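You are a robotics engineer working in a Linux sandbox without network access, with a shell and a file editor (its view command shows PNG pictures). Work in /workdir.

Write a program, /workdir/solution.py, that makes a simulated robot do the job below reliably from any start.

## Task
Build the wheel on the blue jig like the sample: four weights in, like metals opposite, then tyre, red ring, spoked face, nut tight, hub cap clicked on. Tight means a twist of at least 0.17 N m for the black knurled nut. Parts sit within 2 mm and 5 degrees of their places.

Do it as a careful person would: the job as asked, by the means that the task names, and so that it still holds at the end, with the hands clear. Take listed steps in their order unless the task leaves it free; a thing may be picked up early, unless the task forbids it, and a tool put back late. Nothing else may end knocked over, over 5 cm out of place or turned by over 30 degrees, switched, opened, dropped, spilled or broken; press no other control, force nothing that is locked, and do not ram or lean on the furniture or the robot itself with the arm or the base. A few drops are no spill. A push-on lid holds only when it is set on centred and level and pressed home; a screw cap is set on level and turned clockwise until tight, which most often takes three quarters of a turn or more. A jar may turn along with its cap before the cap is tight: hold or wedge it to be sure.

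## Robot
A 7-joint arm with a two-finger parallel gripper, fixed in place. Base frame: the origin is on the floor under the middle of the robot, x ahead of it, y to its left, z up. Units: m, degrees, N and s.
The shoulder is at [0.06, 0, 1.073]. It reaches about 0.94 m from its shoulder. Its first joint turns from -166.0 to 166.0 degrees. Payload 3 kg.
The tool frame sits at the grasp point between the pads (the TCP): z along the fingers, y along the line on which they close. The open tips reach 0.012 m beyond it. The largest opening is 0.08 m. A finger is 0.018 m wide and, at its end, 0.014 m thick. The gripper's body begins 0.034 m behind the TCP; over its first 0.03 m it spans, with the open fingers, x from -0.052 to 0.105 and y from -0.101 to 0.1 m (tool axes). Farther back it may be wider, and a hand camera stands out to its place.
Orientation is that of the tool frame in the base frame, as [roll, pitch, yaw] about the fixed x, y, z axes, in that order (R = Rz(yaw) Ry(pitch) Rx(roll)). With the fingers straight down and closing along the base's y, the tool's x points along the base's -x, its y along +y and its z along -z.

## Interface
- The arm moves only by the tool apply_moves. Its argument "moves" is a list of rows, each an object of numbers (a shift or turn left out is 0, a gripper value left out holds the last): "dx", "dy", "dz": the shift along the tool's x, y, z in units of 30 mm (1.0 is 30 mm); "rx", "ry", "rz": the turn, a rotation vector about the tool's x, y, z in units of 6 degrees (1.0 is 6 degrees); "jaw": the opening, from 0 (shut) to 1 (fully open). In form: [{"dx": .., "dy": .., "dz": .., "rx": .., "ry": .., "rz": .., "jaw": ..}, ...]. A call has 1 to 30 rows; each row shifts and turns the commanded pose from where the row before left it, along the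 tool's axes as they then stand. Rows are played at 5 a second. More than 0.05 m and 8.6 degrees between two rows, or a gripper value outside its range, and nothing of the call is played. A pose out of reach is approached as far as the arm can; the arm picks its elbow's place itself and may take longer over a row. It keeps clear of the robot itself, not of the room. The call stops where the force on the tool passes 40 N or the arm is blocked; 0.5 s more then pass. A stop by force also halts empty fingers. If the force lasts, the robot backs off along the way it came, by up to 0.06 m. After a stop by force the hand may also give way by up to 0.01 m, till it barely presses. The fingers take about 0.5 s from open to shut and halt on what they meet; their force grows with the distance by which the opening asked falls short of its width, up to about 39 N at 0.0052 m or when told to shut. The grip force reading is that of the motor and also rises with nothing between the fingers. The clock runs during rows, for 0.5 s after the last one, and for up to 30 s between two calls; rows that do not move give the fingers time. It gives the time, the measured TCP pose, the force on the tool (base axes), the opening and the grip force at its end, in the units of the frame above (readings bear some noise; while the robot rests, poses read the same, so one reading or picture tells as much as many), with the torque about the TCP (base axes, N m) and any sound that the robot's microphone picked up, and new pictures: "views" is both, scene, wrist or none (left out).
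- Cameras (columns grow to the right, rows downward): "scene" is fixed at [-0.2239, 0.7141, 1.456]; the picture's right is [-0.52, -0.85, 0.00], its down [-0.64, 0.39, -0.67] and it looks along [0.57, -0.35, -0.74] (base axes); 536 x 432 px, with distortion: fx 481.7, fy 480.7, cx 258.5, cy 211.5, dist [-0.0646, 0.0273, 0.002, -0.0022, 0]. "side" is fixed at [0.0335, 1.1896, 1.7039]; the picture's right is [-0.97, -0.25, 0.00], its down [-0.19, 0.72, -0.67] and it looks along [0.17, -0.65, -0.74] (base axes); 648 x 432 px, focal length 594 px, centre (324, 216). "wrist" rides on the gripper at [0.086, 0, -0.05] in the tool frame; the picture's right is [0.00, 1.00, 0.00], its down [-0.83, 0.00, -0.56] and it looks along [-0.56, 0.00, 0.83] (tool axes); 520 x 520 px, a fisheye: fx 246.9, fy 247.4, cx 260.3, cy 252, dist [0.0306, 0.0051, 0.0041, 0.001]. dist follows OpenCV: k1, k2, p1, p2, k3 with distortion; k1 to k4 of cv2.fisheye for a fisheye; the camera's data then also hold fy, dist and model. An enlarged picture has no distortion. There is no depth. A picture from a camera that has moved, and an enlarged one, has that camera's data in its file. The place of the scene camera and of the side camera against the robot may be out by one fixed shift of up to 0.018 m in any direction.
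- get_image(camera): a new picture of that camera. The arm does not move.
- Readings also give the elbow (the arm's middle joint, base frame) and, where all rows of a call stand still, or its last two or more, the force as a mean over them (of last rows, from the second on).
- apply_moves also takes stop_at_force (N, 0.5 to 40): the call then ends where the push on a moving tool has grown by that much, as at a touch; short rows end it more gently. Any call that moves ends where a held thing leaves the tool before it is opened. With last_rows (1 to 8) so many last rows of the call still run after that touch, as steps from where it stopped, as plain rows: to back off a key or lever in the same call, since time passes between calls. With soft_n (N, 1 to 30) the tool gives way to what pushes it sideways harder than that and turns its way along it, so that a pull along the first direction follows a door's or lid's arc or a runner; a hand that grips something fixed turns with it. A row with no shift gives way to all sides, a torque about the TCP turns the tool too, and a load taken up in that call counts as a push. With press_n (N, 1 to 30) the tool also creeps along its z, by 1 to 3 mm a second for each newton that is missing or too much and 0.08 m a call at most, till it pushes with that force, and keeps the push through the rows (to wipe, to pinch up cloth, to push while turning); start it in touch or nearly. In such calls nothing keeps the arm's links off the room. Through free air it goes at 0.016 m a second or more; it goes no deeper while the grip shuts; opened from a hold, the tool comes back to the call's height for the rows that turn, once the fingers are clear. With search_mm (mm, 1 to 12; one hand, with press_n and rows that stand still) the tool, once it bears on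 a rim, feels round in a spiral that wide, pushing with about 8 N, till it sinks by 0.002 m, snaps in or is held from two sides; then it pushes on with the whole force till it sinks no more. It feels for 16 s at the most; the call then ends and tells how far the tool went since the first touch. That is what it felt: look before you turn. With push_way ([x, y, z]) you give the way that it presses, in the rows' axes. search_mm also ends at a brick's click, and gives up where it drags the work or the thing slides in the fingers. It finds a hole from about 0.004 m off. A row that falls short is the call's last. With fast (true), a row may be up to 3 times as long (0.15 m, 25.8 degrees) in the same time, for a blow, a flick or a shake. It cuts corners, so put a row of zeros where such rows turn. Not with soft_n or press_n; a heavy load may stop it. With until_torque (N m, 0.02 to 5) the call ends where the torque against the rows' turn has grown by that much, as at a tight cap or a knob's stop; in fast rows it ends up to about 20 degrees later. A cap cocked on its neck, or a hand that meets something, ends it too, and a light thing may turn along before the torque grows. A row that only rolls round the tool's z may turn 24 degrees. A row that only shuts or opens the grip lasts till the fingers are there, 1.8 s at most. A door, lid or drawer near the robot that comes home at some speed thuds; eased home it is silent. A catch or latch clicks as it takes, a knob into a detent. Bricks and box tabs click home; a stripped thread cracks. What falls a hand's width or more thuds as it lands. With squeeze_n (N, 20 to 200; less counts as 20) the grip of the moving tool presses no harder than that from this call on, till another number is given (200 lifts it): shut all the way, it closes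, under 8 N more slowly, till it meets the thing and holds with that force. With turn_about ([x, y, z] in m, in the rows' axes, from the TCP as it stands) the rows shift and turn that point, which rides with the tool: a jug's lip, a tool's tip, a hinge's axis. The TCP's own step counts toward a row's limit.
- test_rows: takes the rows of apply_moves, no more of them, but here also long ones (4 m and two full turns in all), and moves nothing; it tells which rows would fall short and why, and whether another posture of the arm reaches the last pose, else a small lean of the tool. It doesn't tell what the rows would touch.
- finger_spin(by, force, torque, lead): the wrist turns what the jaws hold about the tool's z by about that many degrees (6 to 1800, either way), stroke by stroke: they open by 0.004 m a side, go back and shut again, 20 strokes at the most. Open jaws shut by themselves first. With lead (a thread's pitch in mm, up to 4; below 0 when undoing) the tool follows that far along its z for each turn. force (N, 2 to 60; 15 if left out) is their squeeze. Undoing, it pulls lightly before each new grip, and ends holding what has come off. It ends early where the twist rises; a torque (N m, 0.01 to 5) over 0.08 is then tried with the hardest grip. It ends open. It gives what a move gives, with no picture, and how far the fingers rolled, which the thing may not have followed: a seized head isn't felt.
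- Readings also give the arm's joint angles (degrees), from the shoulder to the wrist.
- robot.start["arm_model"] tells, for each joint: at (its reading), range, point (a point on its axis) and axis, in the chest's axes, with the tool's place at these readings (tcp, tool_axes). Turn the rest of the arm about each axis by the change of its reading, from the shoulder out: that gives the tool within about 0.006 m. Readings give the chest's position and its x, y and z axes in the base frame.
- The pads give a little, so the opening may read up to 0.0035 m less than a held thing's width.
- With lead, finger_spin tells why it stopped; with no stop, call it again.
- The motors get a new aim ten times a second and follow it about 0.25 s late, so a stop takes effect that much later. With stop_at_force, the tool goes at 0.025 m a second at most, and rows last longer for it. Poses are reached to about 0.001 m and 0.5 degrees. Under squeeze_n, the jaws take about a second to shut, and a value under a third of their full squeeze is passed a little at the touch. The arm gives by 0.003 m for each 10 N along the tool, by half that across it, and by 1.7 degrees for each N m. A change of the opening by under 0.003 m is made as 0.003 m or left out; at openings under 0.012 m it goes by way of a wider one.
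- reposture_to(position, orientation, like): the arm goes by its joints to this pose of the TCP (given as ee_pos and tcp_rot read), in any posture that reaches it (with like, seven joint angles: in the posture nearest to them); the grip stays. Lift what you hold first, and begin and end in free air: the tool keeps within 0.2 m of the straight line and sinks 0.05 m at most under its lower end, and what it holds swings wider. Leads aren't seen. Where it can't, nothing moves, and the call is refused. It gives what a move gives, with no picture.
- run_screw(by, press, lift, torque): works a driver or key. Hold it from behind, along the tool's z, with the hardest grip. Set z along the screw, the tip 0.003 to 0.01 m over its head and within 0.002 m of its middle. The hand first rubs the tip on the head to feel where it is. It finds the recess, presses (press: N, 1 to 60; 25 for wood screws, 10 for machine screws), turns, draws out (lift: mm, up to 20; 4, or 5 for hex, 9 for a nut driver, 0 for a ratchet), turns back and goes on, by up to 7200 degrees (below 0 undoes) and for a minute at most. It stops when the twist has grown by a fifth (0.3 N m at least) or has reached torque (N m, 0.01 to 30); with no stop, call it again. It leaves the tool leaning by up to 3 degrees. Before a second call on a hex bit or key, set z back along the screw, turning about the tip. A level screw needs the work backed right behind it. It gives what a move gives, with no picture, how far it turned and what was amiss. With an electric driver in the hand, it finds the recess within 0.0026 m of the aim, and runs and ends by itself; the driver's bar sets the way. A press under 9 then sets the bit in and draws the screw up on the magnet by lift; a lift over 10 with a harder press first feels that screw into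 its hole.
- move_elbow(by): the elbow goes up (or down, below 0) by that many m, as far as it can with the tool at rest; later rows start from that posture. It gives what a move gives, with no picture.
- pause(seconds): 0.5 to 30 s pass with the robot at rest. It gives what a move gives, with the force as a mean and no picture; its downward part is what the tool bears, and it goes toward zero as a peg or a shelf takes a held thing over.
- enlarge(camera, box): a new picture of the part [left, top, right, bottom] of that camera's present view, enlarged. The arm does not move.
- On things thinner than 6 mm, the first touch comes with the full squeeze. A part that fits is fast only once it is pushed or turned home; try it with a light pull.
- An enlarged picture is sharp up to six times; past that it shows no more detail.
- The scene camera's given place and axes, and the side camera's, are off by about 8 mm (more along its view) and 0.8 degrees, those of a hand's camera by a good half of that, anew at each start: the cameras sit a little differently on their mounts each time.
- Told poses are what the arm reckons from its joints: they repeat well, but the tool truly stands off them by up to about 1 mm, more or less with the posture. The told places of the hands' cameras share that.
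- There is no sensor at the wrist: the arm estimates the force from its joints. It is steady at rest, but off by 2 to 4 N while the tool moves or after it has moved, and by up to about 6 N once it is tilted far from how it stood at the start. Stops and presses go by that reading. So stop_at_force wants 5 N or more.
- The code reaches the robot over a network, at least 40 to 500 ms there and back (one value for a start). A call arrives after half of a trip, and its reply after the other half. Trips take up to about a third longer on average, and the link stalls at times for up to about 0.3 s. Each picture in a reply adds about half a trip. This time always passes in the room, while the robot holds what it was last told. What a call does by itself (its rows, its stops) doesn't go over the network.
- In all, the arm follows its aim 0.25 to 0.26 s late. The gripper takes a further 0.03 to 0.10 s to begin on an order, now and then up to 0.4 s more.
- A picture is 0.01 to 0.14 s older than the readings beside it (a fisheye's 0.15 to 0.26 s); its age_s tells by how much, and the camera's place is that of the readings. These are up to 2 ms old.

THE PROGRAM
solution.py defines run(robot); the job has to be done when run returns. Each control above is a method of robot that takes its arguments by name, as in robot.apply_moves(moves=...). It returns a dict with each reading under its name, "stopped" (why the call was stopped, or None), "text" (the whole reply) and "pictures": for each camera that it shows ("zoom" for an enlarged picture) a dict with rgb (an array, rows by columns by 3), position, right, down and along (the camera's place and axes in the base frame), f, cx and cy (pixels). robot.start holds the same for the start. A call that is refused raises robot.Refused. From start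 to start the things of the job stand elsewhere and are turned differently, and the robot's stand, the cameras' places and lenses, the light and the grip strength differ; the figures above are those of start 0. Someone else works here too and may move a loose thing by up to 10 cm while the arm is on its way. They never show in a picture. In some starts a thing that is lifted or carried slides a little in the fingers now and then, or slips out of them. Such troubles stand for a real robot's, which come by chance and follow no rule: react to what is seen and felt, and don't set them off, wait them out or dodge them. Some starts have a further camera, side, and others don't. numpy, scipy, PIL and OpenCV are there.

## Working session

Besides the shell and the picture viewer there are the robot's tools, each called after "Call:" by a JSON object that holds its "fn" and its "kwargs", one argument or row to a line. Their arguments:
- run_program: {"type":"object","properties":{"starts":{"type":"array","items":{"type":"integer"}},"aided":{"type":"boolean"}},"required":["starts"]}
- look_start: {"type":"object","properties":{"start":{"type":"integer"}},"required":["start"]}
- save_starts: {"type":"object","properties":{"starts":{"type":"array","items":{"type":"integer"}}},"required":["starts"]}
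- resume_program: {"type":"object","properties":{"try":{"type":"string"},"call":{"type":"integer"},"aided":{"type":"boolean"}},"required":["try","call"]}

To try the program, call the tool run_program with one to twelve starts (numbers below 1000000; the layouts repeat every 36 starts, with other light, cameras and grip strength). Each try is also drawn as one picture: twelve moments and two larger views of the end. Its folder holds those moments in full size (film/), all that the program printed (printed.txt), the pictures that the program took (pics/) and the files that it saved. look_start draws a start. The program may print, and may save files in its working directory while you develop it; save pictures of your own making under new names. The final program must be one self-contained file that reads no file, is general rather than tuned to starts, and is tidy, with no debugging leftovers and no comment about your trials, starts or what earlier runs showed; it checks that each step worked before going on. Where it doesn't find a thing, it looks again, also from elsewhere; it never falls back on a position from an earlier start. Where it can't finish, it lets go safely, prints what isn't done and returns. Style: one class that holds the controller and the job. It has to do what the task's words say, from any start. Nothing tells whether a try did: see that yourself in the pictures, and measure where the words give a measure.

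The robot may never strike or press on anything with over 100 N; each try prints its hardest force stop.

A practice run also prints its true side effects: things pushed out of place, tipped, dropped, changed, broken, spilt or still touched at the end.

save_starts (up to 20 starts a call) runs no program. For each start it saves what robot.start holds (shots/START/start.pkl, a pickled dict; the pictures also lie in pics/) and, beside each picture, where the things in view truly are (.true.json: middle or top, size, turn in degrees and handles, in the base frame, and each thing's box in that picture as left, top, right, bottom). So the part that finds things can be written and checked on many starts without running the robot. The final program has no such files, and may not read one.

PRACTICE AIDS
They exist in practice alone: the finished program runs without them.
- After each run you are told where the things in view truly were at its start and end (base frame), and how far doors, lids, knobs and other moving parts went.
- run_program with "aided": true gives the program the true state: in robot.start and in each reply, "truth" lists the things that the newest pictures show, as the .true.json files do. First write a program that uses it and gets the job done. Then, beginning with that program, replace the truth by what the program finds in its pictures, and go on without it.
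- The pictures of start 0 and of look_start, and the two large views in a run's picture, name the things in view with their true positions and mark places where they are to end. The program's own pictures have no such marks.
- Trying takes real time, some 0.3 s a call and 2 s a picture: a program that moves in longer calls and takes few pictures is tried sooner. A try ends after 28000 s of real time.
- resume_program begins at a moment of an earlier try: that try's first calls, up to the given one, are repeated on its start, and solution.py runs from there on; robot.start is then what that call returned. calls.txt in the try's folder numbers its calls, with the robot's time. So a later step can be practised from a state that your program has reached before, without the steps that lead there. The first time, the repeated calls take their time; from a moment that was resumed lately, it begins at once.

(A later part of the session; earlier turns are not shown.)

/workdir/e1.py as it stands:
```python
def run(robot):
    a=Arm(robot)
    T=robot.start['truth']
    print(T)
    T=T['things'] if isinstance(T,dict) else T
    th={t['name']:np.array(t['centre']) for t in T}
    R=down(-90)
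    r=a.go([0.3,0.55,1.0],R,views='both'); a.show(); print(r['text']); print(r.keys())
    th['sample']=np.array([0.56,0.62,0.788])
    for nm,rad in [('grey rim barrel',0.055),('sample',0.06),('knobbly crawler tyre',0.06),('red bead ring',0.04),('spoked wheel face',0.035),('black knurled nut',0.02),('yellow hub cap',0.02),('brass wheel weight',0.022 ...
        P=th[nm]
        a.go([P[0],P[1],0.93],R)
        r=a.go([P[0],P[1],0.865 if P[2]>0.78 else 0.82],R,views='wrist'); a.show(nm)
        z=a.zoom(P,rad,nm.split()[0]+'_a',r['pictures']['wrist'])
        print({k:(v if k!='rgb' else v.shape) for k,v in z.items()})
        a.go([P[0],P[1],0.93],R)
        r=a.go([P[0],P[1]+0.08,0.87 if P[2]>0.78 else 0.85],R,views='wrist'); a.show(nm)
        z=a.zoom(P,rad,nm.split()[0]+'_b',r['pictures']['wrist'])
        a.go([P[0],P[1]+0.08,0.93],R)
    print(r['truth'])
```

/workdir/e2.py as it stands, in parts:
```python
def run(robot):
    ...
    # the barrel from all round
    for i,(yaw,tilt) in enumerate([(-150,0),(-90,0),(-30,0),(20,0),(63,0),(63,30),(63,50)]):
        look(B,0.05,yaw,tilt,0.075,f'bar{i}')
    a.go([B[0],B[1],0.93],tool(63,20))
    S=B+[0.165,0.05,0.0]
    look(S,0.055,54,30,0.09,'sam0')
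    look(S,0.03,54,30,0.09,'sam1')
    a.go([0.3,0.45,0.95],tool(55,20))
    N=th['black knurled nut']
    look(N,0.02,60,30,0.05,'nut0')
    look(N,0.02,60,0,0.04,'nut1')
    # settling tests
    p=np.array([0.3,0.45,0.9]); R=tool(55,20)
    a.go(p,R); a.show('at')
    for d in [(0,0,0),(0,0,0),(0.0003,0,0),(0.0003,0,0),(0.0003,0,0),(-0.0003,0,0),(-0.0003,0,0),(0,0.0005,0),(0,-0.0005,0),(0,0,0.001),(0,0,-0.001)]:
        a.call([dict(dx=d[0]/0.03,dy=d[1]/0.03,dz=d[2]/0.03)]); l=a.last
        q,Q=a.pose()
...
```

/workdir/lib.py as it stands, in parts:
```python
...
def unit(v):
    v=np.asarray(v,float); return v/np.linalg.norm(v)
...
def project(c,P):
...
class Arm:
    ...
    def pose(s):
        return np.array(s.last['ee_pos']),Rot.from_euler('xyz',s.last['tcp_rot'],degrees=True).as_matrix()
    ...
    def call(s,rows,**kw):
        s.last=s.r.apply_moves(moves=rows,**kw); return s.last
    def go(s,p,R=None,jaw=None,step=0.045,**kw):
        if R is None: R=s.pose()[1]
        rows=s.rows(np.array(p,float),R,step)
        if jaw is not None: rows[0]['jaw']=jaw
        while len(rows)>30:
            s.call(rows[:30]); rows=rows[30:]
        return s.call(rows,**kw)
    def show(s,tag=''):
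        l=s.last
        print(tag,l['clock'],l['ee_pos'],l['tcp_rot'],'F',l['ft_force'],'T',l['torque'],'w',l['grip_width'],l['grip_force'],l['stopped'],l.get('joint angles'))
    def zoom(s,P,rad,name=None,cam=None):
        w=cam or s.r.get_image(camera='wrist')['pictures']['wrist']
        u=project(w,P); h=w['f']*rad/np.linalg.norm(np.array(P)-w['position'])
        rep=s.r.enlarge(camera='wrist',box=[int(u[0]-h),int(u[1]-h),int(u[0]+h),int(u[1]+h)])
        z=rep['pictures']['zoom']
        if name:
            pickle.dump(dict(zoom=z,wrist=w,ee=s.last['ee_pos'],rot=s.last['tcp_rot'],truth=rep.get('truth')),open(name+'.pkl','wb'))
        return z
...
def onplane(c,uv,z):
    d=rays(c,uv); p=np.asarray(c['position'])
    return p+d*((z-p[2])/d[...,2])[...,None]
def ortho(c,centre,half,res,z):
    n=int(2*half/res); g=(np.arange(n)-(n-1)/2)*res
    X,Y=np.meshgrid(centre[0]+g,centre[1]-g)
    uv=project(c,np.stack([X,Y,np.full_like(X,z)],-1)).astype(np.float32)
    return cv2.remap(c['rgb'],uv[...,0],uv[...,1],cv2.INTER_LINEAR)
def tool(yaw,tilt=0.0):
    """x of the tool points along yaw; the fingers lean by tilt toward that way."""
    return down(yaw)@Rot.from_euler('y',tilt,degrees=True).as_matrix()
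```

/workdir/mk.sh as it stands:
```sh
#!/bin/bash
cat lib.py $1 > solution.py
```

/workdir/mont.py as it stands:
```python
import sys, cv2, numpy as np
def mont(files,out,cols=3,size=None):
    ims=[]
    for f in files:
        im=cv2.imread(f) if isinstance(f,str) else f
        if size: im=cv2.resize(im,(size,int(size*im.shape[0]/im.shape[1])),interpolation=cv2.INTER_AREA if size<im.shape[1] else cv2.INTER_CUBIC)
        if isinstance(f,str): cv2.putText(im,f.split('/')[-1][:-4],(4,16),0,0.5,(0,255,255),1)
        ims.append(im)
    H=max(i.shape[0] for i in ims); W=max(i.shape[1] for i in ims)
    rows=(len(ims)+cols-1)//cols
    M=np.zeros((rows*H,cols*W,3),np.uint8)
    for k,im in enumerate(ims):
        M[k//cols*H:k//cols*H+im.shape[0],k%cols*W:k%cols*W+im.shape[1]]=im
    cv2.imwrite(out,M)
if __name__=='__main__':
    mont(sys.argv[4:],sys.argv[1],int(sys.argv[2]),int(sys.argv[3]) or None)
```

View /workdir/tmp/a.png

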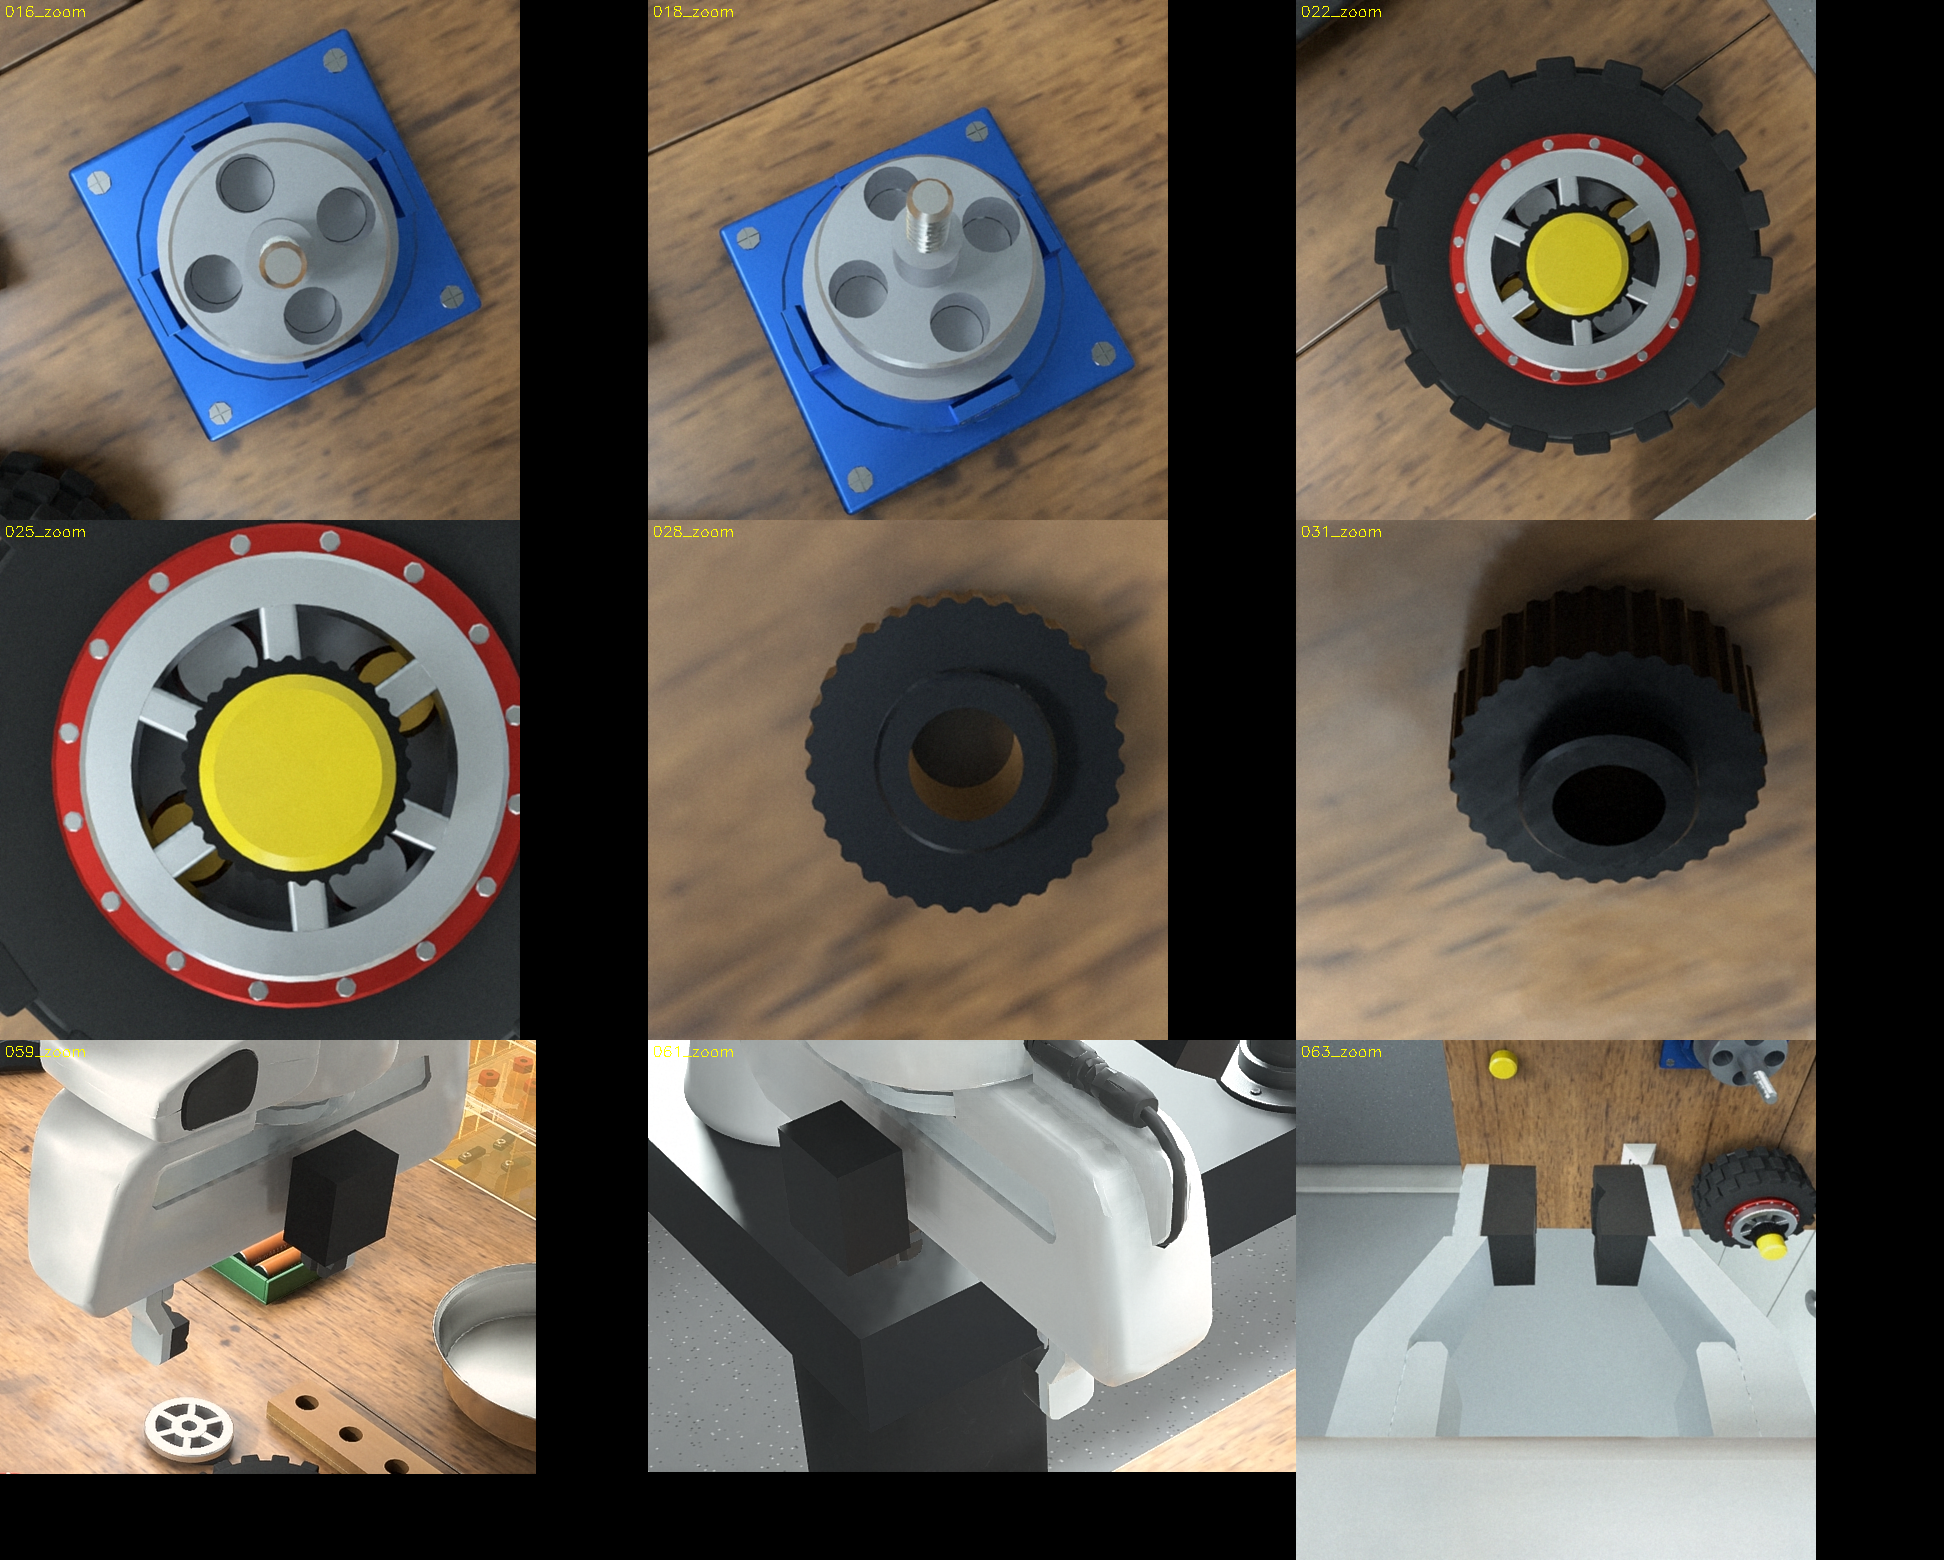

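```bash
cd /workdir; cat > t2.py <<'EOF'
from lib import *
from mont import mont
from scipy.optimize import least_squares
V=[pickle.load(open(f'runs/004_start2/bar{i}.pkl','rb')) for i in range(7)]
ims=[]
for v in V:
    z=v['zoom']
    Rt=Rot.from_euler('xyz',v['rot'],degrees=True).as_matrix()
    print((Rt.T@(z['position']-v['ee'])).round(4), (Rt.T@z['along']).round(4),(Rt.T@z['right']).round(4), z['f'], np.abs(z['position']-v['wrist']['position']).max())
    o=ortho(z,[0.345,0.57],0.04,0.00016,0.80)[:,:,::-1].copy()
    for k in range(-4,5):
        p=int(250+k*0.01/0.00016); cv2.line(o,(p,0),(p,499),(0,255,0) if k==0 else (0,120,0),1); cv2.line(o,(0,p),(499,p),(0,255,0) if k==0 else (0,120,0),1)
    ims.append(o)
mont(ims,'tmp/a.png',4)
EOF
python3 t2.py
```

```text
[ 0.086  -0.0014 -0.0504] [-0.5643  0.0032  0.8255] [ 5.1000e-03  1.0001e+00 -4.0000e-04] 731.7 0.0004999999999999449
[ 0.0866 -0.0003 -0.0502] [-0.562  -0.0035  0.8271] [-0.0035  1.      0.0019] 739.1 0.00039999999999995595
[ 0.0874  0.0007 -0.0504] [-0.5621 -0.0034  0.8271] [-0.0044  1.      0.0011] 739.7 0.00039999999999995595
[ 0.0867  0.0014 -0.0503] [-0.562  -0.0016  0.8271] [-0.0045  1.     -0.001 ] 739.7 0.0007000000000000339
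[ 0.0857  0.0013 -0.0501] [-0.5618 -0.0014  0.8272] [-3.1e-03  1.0e+00 -4.0e-04] 736.0 0.0005000000000000004
[ 0.0859  0.0009 -0.05  ] [-0.5638  0.0021  0.8258] [ 2.0e-04  1.0e+00 -2.6e-03] 736.0 0.00029999999999996696
[ 0.0859  0.0011 -0.0501] [-0.5645  0.0013  0.8254] [ 1.6e-03  1.0e+00 -5.0e-04] 740.7 0.0005000000000000004
```

View /workdir/tmp/a.png

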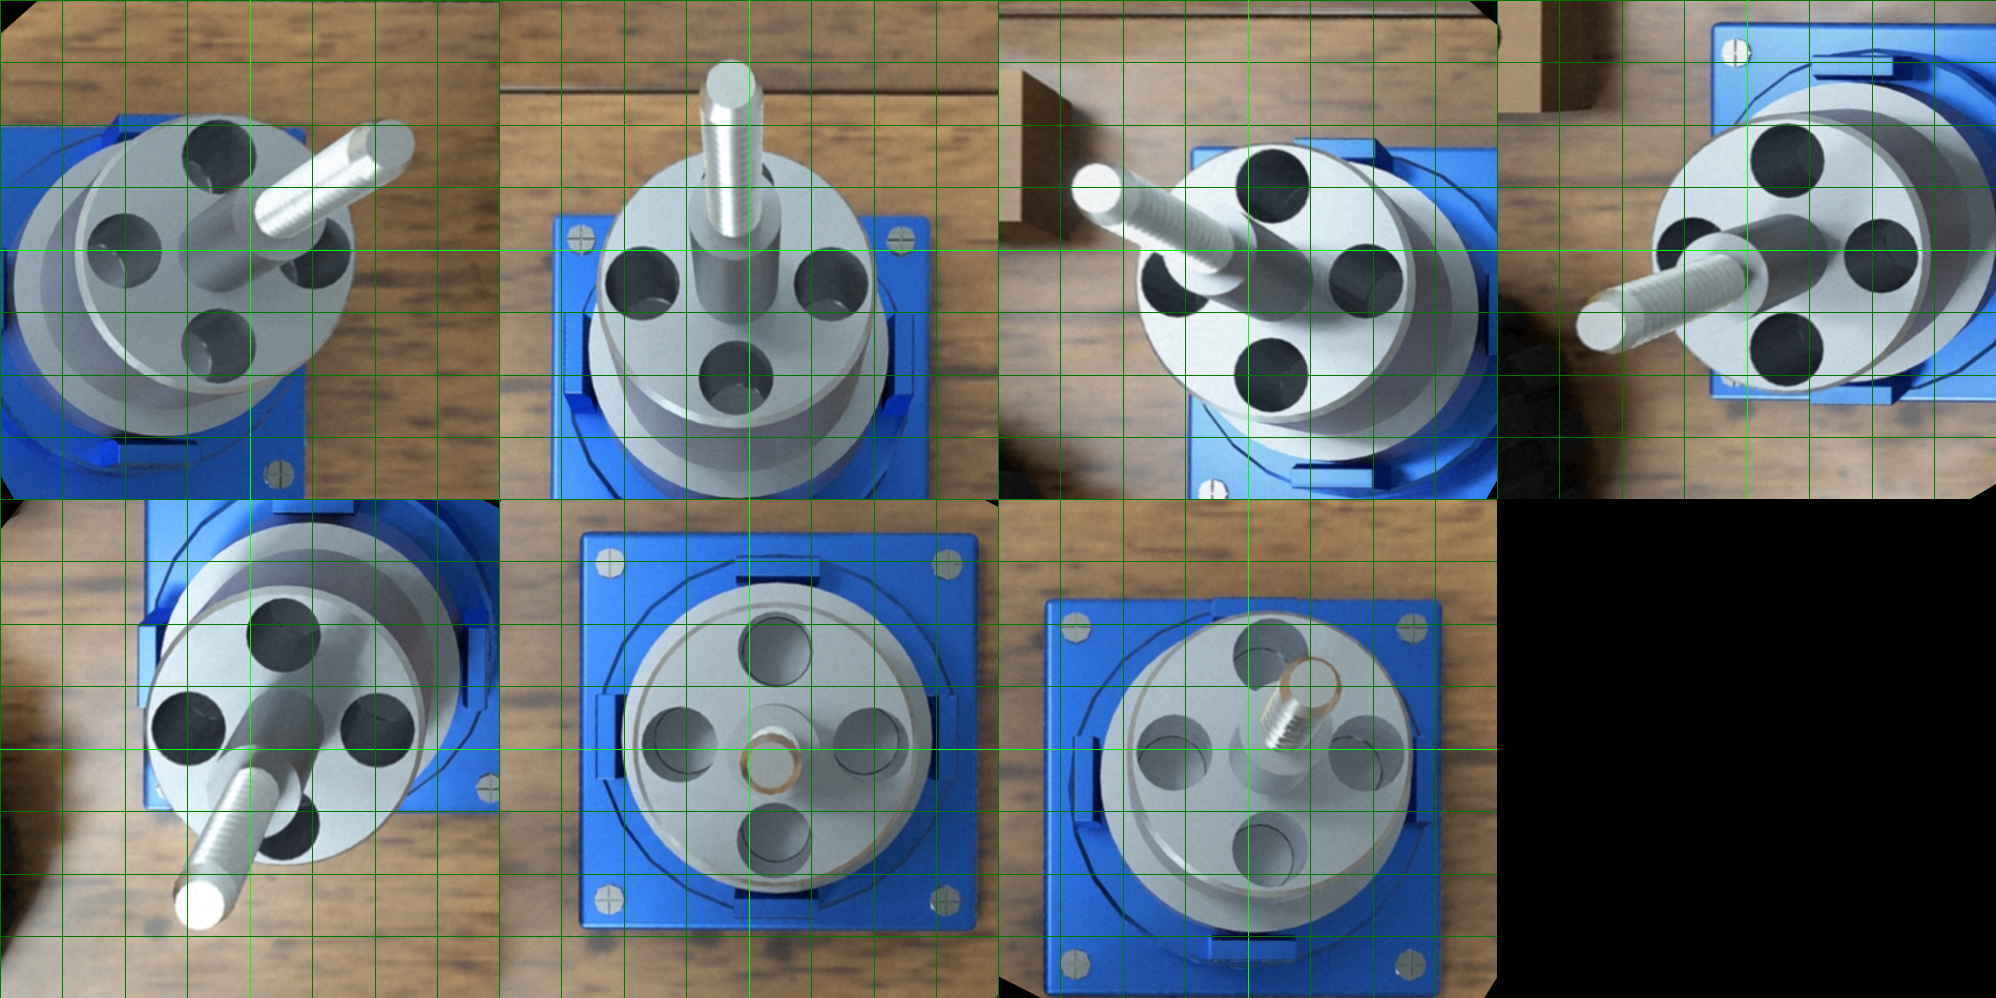

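```bash
cd /workdir; cat > t3.py <<'EOF'
from lib import *
import glob
np.set_printoptions(suppress=True,precision=2,linewidth=200)
for f in sorted(glob.glob('runs/004_start2/*.pkl'))+sorted(glob.glob('runs/003_start0/*_a.pkl')):
    v=pickle.load(open(f,'rb'))
    Rt=Rot.from_euler('xyz',v['rot'],degrees=True).as_matrix()
    o=[]
    for z in (v['wrist'],v['zoom']):
        C=np.stack([z['right'],z['down'],z['along']],1)
        a=np.radians(34.23)
        C0=Rt@np.array([[0,1,0],[-np.cos(a),0,-np.sin(a)],[-np.sin(a),0,np.cos(a)]]).T
        o+=[(z['position']-v['ee']-Rt@[0.0863,0,-0.0503])*1000, np.degrees(Rot.from_matrix(C@C0.T).as_rotvec())]
    print(f[-12:],*o)
EOF
python3 t3.py
```

```text
rt2/bar0.pkl [ 0.74 -0.58  0.05] [-0.02 -0.03  0.05] [ 0.94 -1.08  0.15] [ 0.08 -0.09  0.29]
rt2/bar1.pkl [ 0.7  -0.19  0.05] [-0.02 -0.1   0.01] [ 0.3  -0.29 -0.05] [-0.03 -0.11 -0.2 ]
rt2/bar2.pkl [ 0.46 -0.75  0.25] [ 0.05 -0.08 -0.02] [ 0.56 -1.15  0.15] [ 0.04 -0.06 -0.25]
rt2/bar3.pkl [ 0.47 -0.5   0.15] [-0.05 -0.07 -0.04] [ 0.87 -1.2  -0.05] [-0.04 -0.05 -0.25]
rt2/bar4.pkl [ 0.4  -0.74 -0.2 ] [ 0.04 -0.07  0.05] [ 0.9  -1.14 -0.2 ] [ 0.04 -0.04 -0.18]
rt2/bar5.pkl [ 0.43 -0.8  -0.21] [-0.02 -0.07 -0.03] [ 0.73 -0.6  -0.41] [-0.14 -0.07 -0.06]
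rt2/bar6.pkl [ 0.49 -0.67 -0.11] [ 0.01 -0.07  0.05] [ 0.99 -0.57 -0.41] [-0.17 -0.02  0.04]
rt2/fing.pkl [ 0.62 -0.55 -0.  ] [-0.04 -0.05 -0.05] [ 0.62 -0.55 -0.  ] [-0.04 -0.05 -0.05]
rt2/nut0.pkl [ 0.37 -0.41  0.07] [ 0.04 -0.14 -0.01] [ 0.27 -0.11  0.17] [-0.02 -0.12  0.02]
rt2/nut1.pkl [ 0.31 -0.76 -0.15] [-0.03 -0.12  0.05] [ 0.41 -0.76 -0.15] [-0.06 -0.06 -0.03]
rt2/sam0.pkl [ 0.38 -0.54  0.05] [ 0.01 -0.12  0.  ] [ 0.48 -0.04 -0.45] [ 0.04 -0.25 -0.01]
rt2/sam1.pkl [ 0.43 -0.12 -0.26] [-0.02 -0.07 -0.02] [ 0.53 -0.02 -0.16] [-0.01 -0.06 -0.01]
/black_a.pkl [-0.6  -0.11  0.15] [-0.06 -0.03 -0.03] [-0.9  -0.31 -0.05] [-0.04 -0.03 -0.03]
/brass_a.pkl [-0.59 -0.26  0.05] [ 0.02 -0.02 -0.02] [-0.39 -0.56  0.05] [ 0.12 -0.05 -0.03]
0/grey_a.pkl [-0.78 -0.33  0.1 ] [ 0.01 -0.05 -0.02] [-0.88 -0.43  0.  ] [ 0.04 -0.02 -0.04]
nobbly_a.pkl [-0.46 -0.29 -0.25] [-0.02 -0.06 -0.  ] [-0.36 -0.39 -0.15] [ 0.03 -0.06  0.  ]
t0/red_a.pkl [-0.41 -0.08 -0.4 ] [-0.07  0.01 -0.05] [-0.51 -0.38 -0.5 ] [-0.04  0.01 -0.05]
sample_a.pkl [-0.52 -0.18 -0.2 ] [-0.02 -0.   -0.07] [-0.52 -0.28 -0.3 ] [-0.01  0.   -0.06]
spoked_a.pkl [-0.56 -0.14  0.05] [-0.07 -0.02 -0.06] [-0.46 -0.44 -0.15] [-0.05 -0.01 -0.06]
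/steel_a.pkl [-0.52 -0.3  -0.3 ] [-0.02  0.    0.01] [-0.52 -0.6  -0.7 ] [-0.08  0.03  0.01]
yellow_a.pkl [-0.49 -0.39 -0.15] [-0.04 -0.01  0.01] [-0.39 -0.39 -0.15] [-0.04 -0.    0.01]
```

```bash
cd /workdir; cat >> lib.py <<'EOF'
from scipy.ndimage import map_coordinates, gaussian_filter
from scipy.optimize import least_squares
def circle(c,r,n=48,a0=0,a1=360):
    t=np.radians(np.linspace(a0,a1,n,endpoint=(a1-a0)<360))
    N=np.stack([np.cos(t),np.sin(t),0*t],1)
    return np.asarray(c)+r*N,N
def edges(cam,P,N,w,img=None):
    """offset (m) along N of the strongest edge within w of each point"""
    img=cam['rgb'].astype(np.float32) if img is None else img
    s=np.linspace(-w,w,41)
    uv=project(cam,P[:,None]+s[None,:,None]*N[:,None]).astype(np.float32)
    pr=cv2.remap(cv2.GaussianBlur(img,(0,0),0.8),uv[...,0],uv[...,1],cv2.INTER_CUBIC,borderMode=cv2.BORDER_REPLICATE)
    g=np.linalg.norm(np.gradient(pr,axis=1),axis=2)
    k=np.clip(g.argmax(1),1,39); i=np.arange(len(P))
    den=g[i,k-1]-2*g[i,k]+g[i,k+1]
    fr=np.clip(0.5*(g[i,k-1]-g[i,k+1])/np.where(np.abs(den)<1e-6,-1e-6,den),-1,1)
    ok=(g.argmax(1)>0)&(g.argmax(1)<40)
    return s[k]+fr*(s[1]-s[0]),g[i,k]*ok
def corrected(c,x):
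    C=np.stack([c['right'],c['down'],c['along']],1)
    C2=C@Rot.from_rotvec(x[3:6]).as_matrix()
    d=dict(c); d['position']=np.asarray(c['position'])+C@x[:3]; d['right'],d['down'],d['along']=C2.T
    return d
EOF
cat > t4.py <<'EOF'
from lib import *
from mont import mont
np.set_printoptions(suppress=True,precision=3,linewidth=200)
V=[pickle.load(open(f'runs/004_start2/bar{i}.pkl','rb'))['zoom'] for i in range(7)]
px=[(218,251),(235,284),(274,280),(290,255),(283,229),(275,245),(273,252)]
obs=[] # view, feature, uv
for k,(c,p) in enumerate(zip(V,px)):
    ctr=np.array([0.345+(p[0]-249.5)*0.00016,0.57-(p[1]-249.5)*0.00016,0.80])
    for j in range(4):
        cc=ctr+0.0151*np.array([np.cos(j*np.pi/2),np.sin(j*np.pi/2),0])
        P,N=circle(cc,0.0059); o,g=edges(c,P,N,0.0007)
        for q,gg in zip(project(c,P+o[:,None]*N),g):
            if gg>0.3: obs.append((k,j,*q))
    P,N=circle(ctr,0.0211,96); o,g=edges(c,P,N,0.0005)
    for q,gg in zip(project(c,P+o[:,None]*N),g):
        if gg>0.3: obs.append((k,4,*q))
obs=np.array(obs)
def res(x):
    r=[]
    for k,c in enumerate(V):
        c2=corrected(c,x[:6]*1e-3); m=obs[:,0]==k; f=obs[m,1]
        Q=onplane(c2,obs[m,2:],x[8]*1e-3)*1e3
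        an=f*np.pi/2+x[9]*1e-2
        ctr=x[6:8]+(f<4)[:,None]*x[10]*np.stack([np.cos(an),np.sin(an)],1)
        r.append(np.linalg.norm(Q[:,:2]-ctr,axis=1)-np.where(f<4,x[11],x[12]))
    return np.concatenate(r)
s=least_squares(res,[0,0,0,0,0,0,345,570,795,0,16,6,22],loss='cauchy',f_scale=0.1)
print(s.x,np.median(np.abs(s.fun)))
J=s.jac; print(np.sqrt(np.diag(np.linalg.inv(J.T@J)))*0.1)
x=s.x; np.save('tmp/cal2.npy',x[:6]*1e-3)
def draw(c,ctr,circs):
    im=cv2.resize(c['rgb'][:,:,::-1],None,fx=2,fy=2,interpolation=cv2.INTER_CUBIC)
    for z,r in circs:
        for q in project(c,circle([ctr[0],ctr[1],z],r,40)[0]): cv2.circle(im,(int(q[0]*2+1),int(q[1]*2+1)),1,(0,0,255),-1)
    return im
cs=[(x[8]*1e-3,0.0211),(0.832,0.003),(0.831,0.004),(0.810,0.007),(x[8]*1e-3,0.007),(0.770,0.029),(0.770,0.0235)]
mont([draw(corrected(V[k],x[:6]*1e-3),x[6:8]*1e-3,cs) for k in (1,6)],'tmp/a.png',2)
EOF
python3 t4.py
```

```text
[ -2.349   1.288  16.526  -3.365  -1.111   8.973 345.811 569.82  796.058  -1.351  14.061   5.528  19.98 ] 0.10002876182928544
[0.252 0.175 1.758 1.233 1.848 3.077 0.007 0.011 0.046 0.338 0.181 0.072 0.261]
```

View /workdir/tmp/a.png

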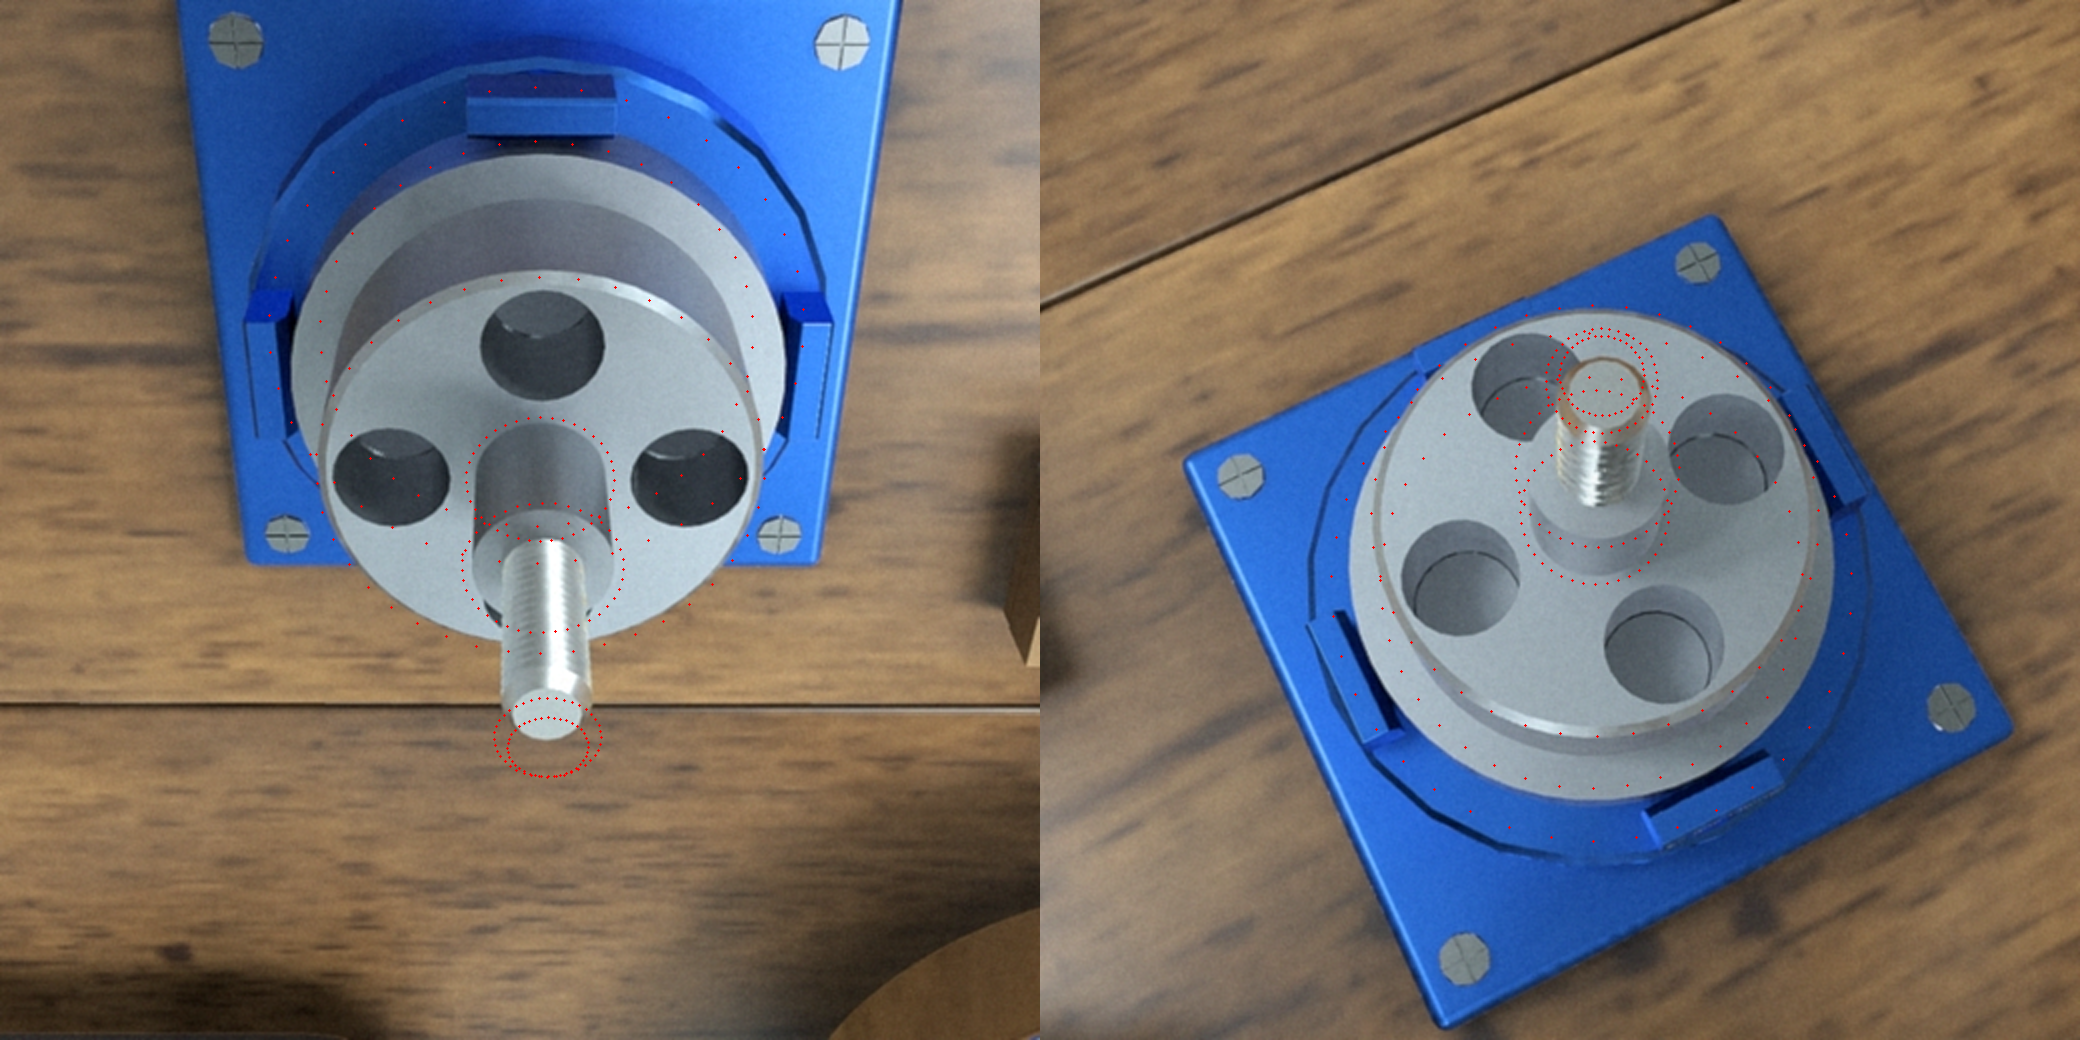

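```bash
cd /workdir; cat >> lib.py <<'EOF'
def like(p,R):
    z=R[:,2]; f=np.asarray(p)-0.1*z-[0.06,0,1.073]
    az=np.arctan2(f[1],f[0]); er=np.array([np.cos(az),np.sin(az),0])
    u=unit(er-z*(er@z)); w=np.asarray(p)-0.207*z-0.088*u-[0.06,0,1.073]
    r,h=w@er,w[2]; d=min(np.hypot(r,h),0.719); a,b=0.3266,0.3928
    bend=180-np.degrees(np.arccos((a*a+b*b-d*d)/(2*a*b)))
    j2=np.degrees(np.arctan2(r,h)-np.arccos((a*a+d*d-b*b)/(2*a*d)))-14.63
    j4=bend+26.76
    j6=180-np.degrees(np.arctan2(z@er,-z[2]))-j2-j4
    j7=(np.degrees(az-np.arctan2(R[1,0],R[0,0]))+180+225)%360-225
    return [float(v) for v in (np.degrees(az),j2,0,j4,0,j6,j7)]
def repost(a,p,R):
    a.last=a.r.reposture_to(position=[float(v) for v in p],orientation=[float(v) for v in Rot.from_matrix(R).as_euler('xyz',degrees=True)],like=like(p,R))
    return a.last
def azim(p): return float(np.degrees(np.arctan2(p[1],p[0]-0.06)))
EOF
cat > e3.py <<'EOF'
def run(robot):
    a=Arm(robot)
    T=robot.start['truth']
    th={t['name']:np.array(t['centre']) for t in T}
    B=np.array([0.395,0.62,0.80]); az=azim(B)
    p=np.array([0.3,0.5,1.0]); R=tool(az)
    print(like(p,R)); repost(a,p,R); a.show('rep')
    def look(P,rad,yaw,tilt,loc,name):
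        R=tool(yaw,tilt)
        p=np.array(P)-R@np.array(loc)
        a.go(p,R); r=a.call([{}]*3,views='wrist'); a.show(name); print('   want',p.round(4))
        a.zoom(P,rad,name,r['pictures']['wrist'])
    for i,(yaw,tilt,loc) in enumerate([(az,20,(0,0,0.17)),(az,20,(0,0,0.055)),(az,0,(0,0,0.055)),(az,0,(0.08,0,0.06)),(az,0,(0,0.06,0.06)),(az,0,(0,-0.06,0.06)),(az-90,0,(0,0,0.06)),(az-180,0,(0,0,0.06)),(az-180,0,(0,0,0.16)),(az-180,10,(0.08,0,0.06)),(az-270,0,(0,0,0.06)),(az-180,-20,(0,0,0.06))]):
        look(B,0.04,yaw,tilt,loc,f'bar{i}')
    a.go([B[0],B[1],0.93],tool(az-180))
    for nm,rad in [('knobbly crawler tyre',0.055),('red bead ring',0.035),('spoked wheel face',0.03),('black knurled nut',0.018),('yellow hub cap',0.016),('brass wheel weight',0.02)]:
        P=th[nm]; az=azim(P); n=nm.split()[0]
        a.go([P[0],P[1],0.9],tool(az-180))
        look(P,rad,az-180,0,(0.06,0,0.07),n+'0')
        if n in('brass','yellow'):
            look(P,rad,az-180,0,(0,0,0.05),n+'1')
        else:
            look(P,rad,az-180,-15,(-0.03,0,0.075),n+'1')
        a.go([P[0],P[1],0.9],tool(az-180))
    S=B+[0.165,0.05,0.0]; az=azim(S)
    a.go([0.45,0.55,0.9],tool(az-180,-20))
    look(S,0.05,az-180,-30,(-0.05,0,0.1),'sam0')
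    p=np.array([0.35,0.55,0.95]); R=tool(az-180)
    a.go(p,R); a.call([{}]*3); p,R=a.pose()
    for d in [(0,0.0002,0)]*8+[(0,-0.0002,0)]*8+[(0.0002,0,0)]*6:
        a.call([dict(dx=d[0]/0.03,dy=d[1]/0.03,dz=d[2]/0.03),{}]); l=a.last
        q,Q=a.pose()
        print(d,((R.T@(q-p))*1000).round(1),np.degrees(Rot.from_matrix(R.T@Q).as_rotvec()).round(2),l['ft_force'])
    for j in (0.0,0.3):
        r=a.call([dict(jaw=j)]*5,views='wrist'); a.show()
        a.zoom(a.pose()[0],0.035,f'fing{j}',r['pictures']['wrist'])
EOF
./mk.sh e3.py
```

```text
(no output)
```

Call:
{"fn": "run_program", "kwargs": {
  "starts": [4],
  "aided": true
}}

```text
start 4: the program ran to its end; ended at 147 s after 118 calls; force stops 0; side effects: none; picture: runs/005_start4/film.png
truly, at the start (base frame, m): brass wheel weight middle [0.075, 0.557, 0.763], turned 88.0 degrees; brass wheel weight middle [0.074, 0.677, 0.763], turned 148.0 degrees; steel wheel weight middle [0.09, 0.636, 0.763], turned -91.0 degrees; steel wheel weight middle [0.162, 0.665, 0.763], turned -160.0 degrees; knobbly crawler tyre middle [0.282, 0.552, 0.768], turned -35.0 degrees; red bead ring middle [0.111, 0.495, 0.754], turned -74.0 degrees; spoked wheel face middle [0.163, 0.608, 0.754], turned 0.0 degrees; black knurled nut middle [0.392, 0.463, 0.757], turned -76.0 degrees; yellow hub cap middle [0.393, 0.724, 0.755], turned -176.0 degrees; fresh cell middle [0.041, 0.75, 0.759], turned 0.0 degrees; fresh cell middle [0.06, 0.75, 0.759], turned 0.0 degrees; fresh cell middle [0.079, 0.75, 0.759], turned 0.0 degrees; cell tray middle [0.07, 0.75, 0.759], turned 0.0 degrees; fresh cell middle [0.098, 0.75, 0.759], turned 0.0 degrees
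truly, at the end (base frame, m): brass wheel weight middle [0.075, 0.557, 0.763], turned 88.0 degrees; brass wheel weight middle [0.074, 0.677, 0.763], turned 148.0 degrees; steel wheel weight middle [0.09, 0.636, 0.763], turned -91.0 degrees; steel wheel weight middle [0.162, 0.665, 0.763], turned -160.0 degrees; knobbly crawler tyre middle [0.282, 0.552, 0.768], turned -35.0 degrees; red bead ring middle [0.111, 0.495, 0.754], turned -74.0 degrees; spoked wheel face middle [0.163, 0.608, 0.754], turned 0.0 degrees; black knurled nut middle [0.392, 0.463, 0.757], turned -76.0 degrees; yellow hub cap middle [0.393, 0.724, 0.755], turned -176.0 degrees; grey rim barrel middle [0.395, 0.62, 0.799], turned 0.0 degrees; wooden weight block middle [0.257, 0.658, 0.756], turned 0.0 degrees; sample sign middle [0.56, 0.575, 0.763], turned 0.0 degrees; finished sample wheel middle [0.56, 0.67, 0.788], turned 0.0 degrees; steel parts dish middle [0.28, 0.785, 0.771], turned 0.0 degrees; parts scale tare button middle [0.555, 0.784, 0.769], slid to -0.0 (shut 0.0, open 0.002); fresh cell middle [0.098, 0.75, 0.759], turned 0.0 degrees
truly, parts that move: parts scale tare button slides from 0 (shut) to 2 (open) mm: -0 at the start, -0 to -0 on the way, -0 at the end
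-1.9, 1.3] T [0.24, 0.19, 0.11] w 0.0799 0.0 None [70.4, 74.5, -18.8, 26.8, 18.6, 79.7, -3.6]
   want [0.4181 0.7785 0.825 ]
yellow1 97.4 [0.3924, 0.7237, 0.8044] [179.7, 0.1, -114.9] F [2.3, -0.6, 1.4] T [0.1, 0.26, 0.17] w 0.0799 0.0 None [71.6, 71.5, -14.2, 44.2, 15.1, 65.5, -4.4]
   want [0.393 0.724 0.805]
brass0 105.2 [0.0738, 0.7372, 0.8341] [180.0, 0.0, -91.1] F [2.2, -3.8, -0.7] T [0.38, 0.36, 0.01] w 0.0799 0.1 None [95.0, 50.6, -8.2, 77.6, 8.0, 52.4, -4.1]
   want [0.0752 0.737  0.833 ]
brass1 108.1 [0.0729, 0.677, 0.8133] [180.0, 0.0, -91.1] F [2.6, -0.3, 0.2] T [-0.02, 0.3, 0.0] w 0.0799 0.1 None [97.1, 42.5, -9.2, 96.3, 9.3, 42.0, -5.6]
   want [0.074 0.677 0.813]
sam0 114.5 [0.5039, 0.5955, 0.8627] [-179.6, 30.1, -126.5] F [3.2, -3.1, -1.3] T [0.4, 0.35, 0.24] w 0.0799 0.1 None [64.4, 41.7, -9.7, 101.7, 25.5, 7.7, -18.9]
   want [0.5042 0.5952 0.8616]
(0, 0.0002, 0) [0. 0. 0.] [0. 0. 0.] [2.7, -1.5, -1.3]
(0, 0.0002, 0) [0.1 1.1 0.1] [0. 0. 0.] [2.2, -0.6, 0.0]
(0, 0.0002, 0) [-0.   1.   0.1] [0. 0. 0.] [2.3, -0.6, 0.0]
(0, 0.0002, 0) [-0.   1.   0.1] [0. 0. 0.] [2.3, -0.6, 0.0]
(0, 0.0002, 0) [-0.   1.   0.1] [0. 0. 0.] [2.2, -0.6, 0.0]
(0, 0.0002, 0) [-0.   1.   0.1] [0. 0. 0.] [2.2, -0.6, 0.0]
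(0, 0.0002, 0) [-0.   2.1  0.1] [0. 0. 0.] [3.1, -0.7, 0.4]
(0, 0.0002, 0) [-0.1  2.1  0.1] [0. 0. 0.] [3.1, -0.6, 0.4]
(0, -0.0002, 0) [-0.1  2.1  0.1] [0. 0. 0.] [3.0, -0.7, 0.3]
(0, -0.0002, 0) [-0.1  2.1  0.1] [0. 0. 0.] [3.0, -0.7, 0.4]
(0, -0.0002, 0) [ 0.2  0.9 -0.1] [0. 0. 0.] [2.3, -1.1, 1.8]
(0, -0.0002, 0) [0.2 0.9 0. ] [0. 0. 0.] [2.2, -1.1, 1.8]
(0, -0.0002, 0) [0.2 0.9 0. ] [0. 0. 0.] [2.2, -1.1, 1.7]
(0, -0.0002, 0) [0.2 0.9 0. ] [0. 0. 0.] [2.3, -1.1, 1.7]
(0, -0.0002, 0) [ 0.2  0.9 -0.1] [0. 0. 0.] [2.2, -1.1, 1.8]
(0, -0.0002, 0) [ 0.4  0.2 -0.1] [0. 0. 0.] [1.5, -2.5, 1.9]
(0.0002, 0, 0) [ 0.4  0.3 -0. ] [0. 0. 0.] [1.5, -2.5, 1.9]
(0.0002, 0, 0) [ 0.4  0.3 -0. ] [0. 0. 0.] [1.5, -2.4, 1.9]
(0.0002, 0, 0) [ 0.4  0.3 -0.1] [0. 0. 0.] [1.6, -2.5, 1.8]
(0.0002, 0, 0) [ 0.4  0.3 -0. ] [0. 0. 0.] [1.6, -2.5, 1.8]
(0.0002, 0, 0) [ 1.   0.2 -0.1] [0. 0. 0.] [2.1, -2.1, -1.4]
(0.0002, 0, 0) [ 1.1  0.2 -0. ] [0. 0. 0.] [2.0, -2.1, -1.5]
 144.6 [0.3501, 0.549, 0.949] [179.9, 0.1, -126.7] F [2.1, -2.1, -1.4] T [0.32, 0.37, -0.06] w 0.0 25.6 None [84.5, 21.9, -24.0, 109.9, 11.5, 50.4, 1.3]
 146.9 [0.3501, 0.549, 0.949] [179.9, 0.1, -126.7] F [2.0, -2.2, -1.4] T [0.32, 0.37, -0.06] w 0.0239 0.1 None [84.5, 21.9, -24.0, 109.9, 11.5, 50.4, 1.3]
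```

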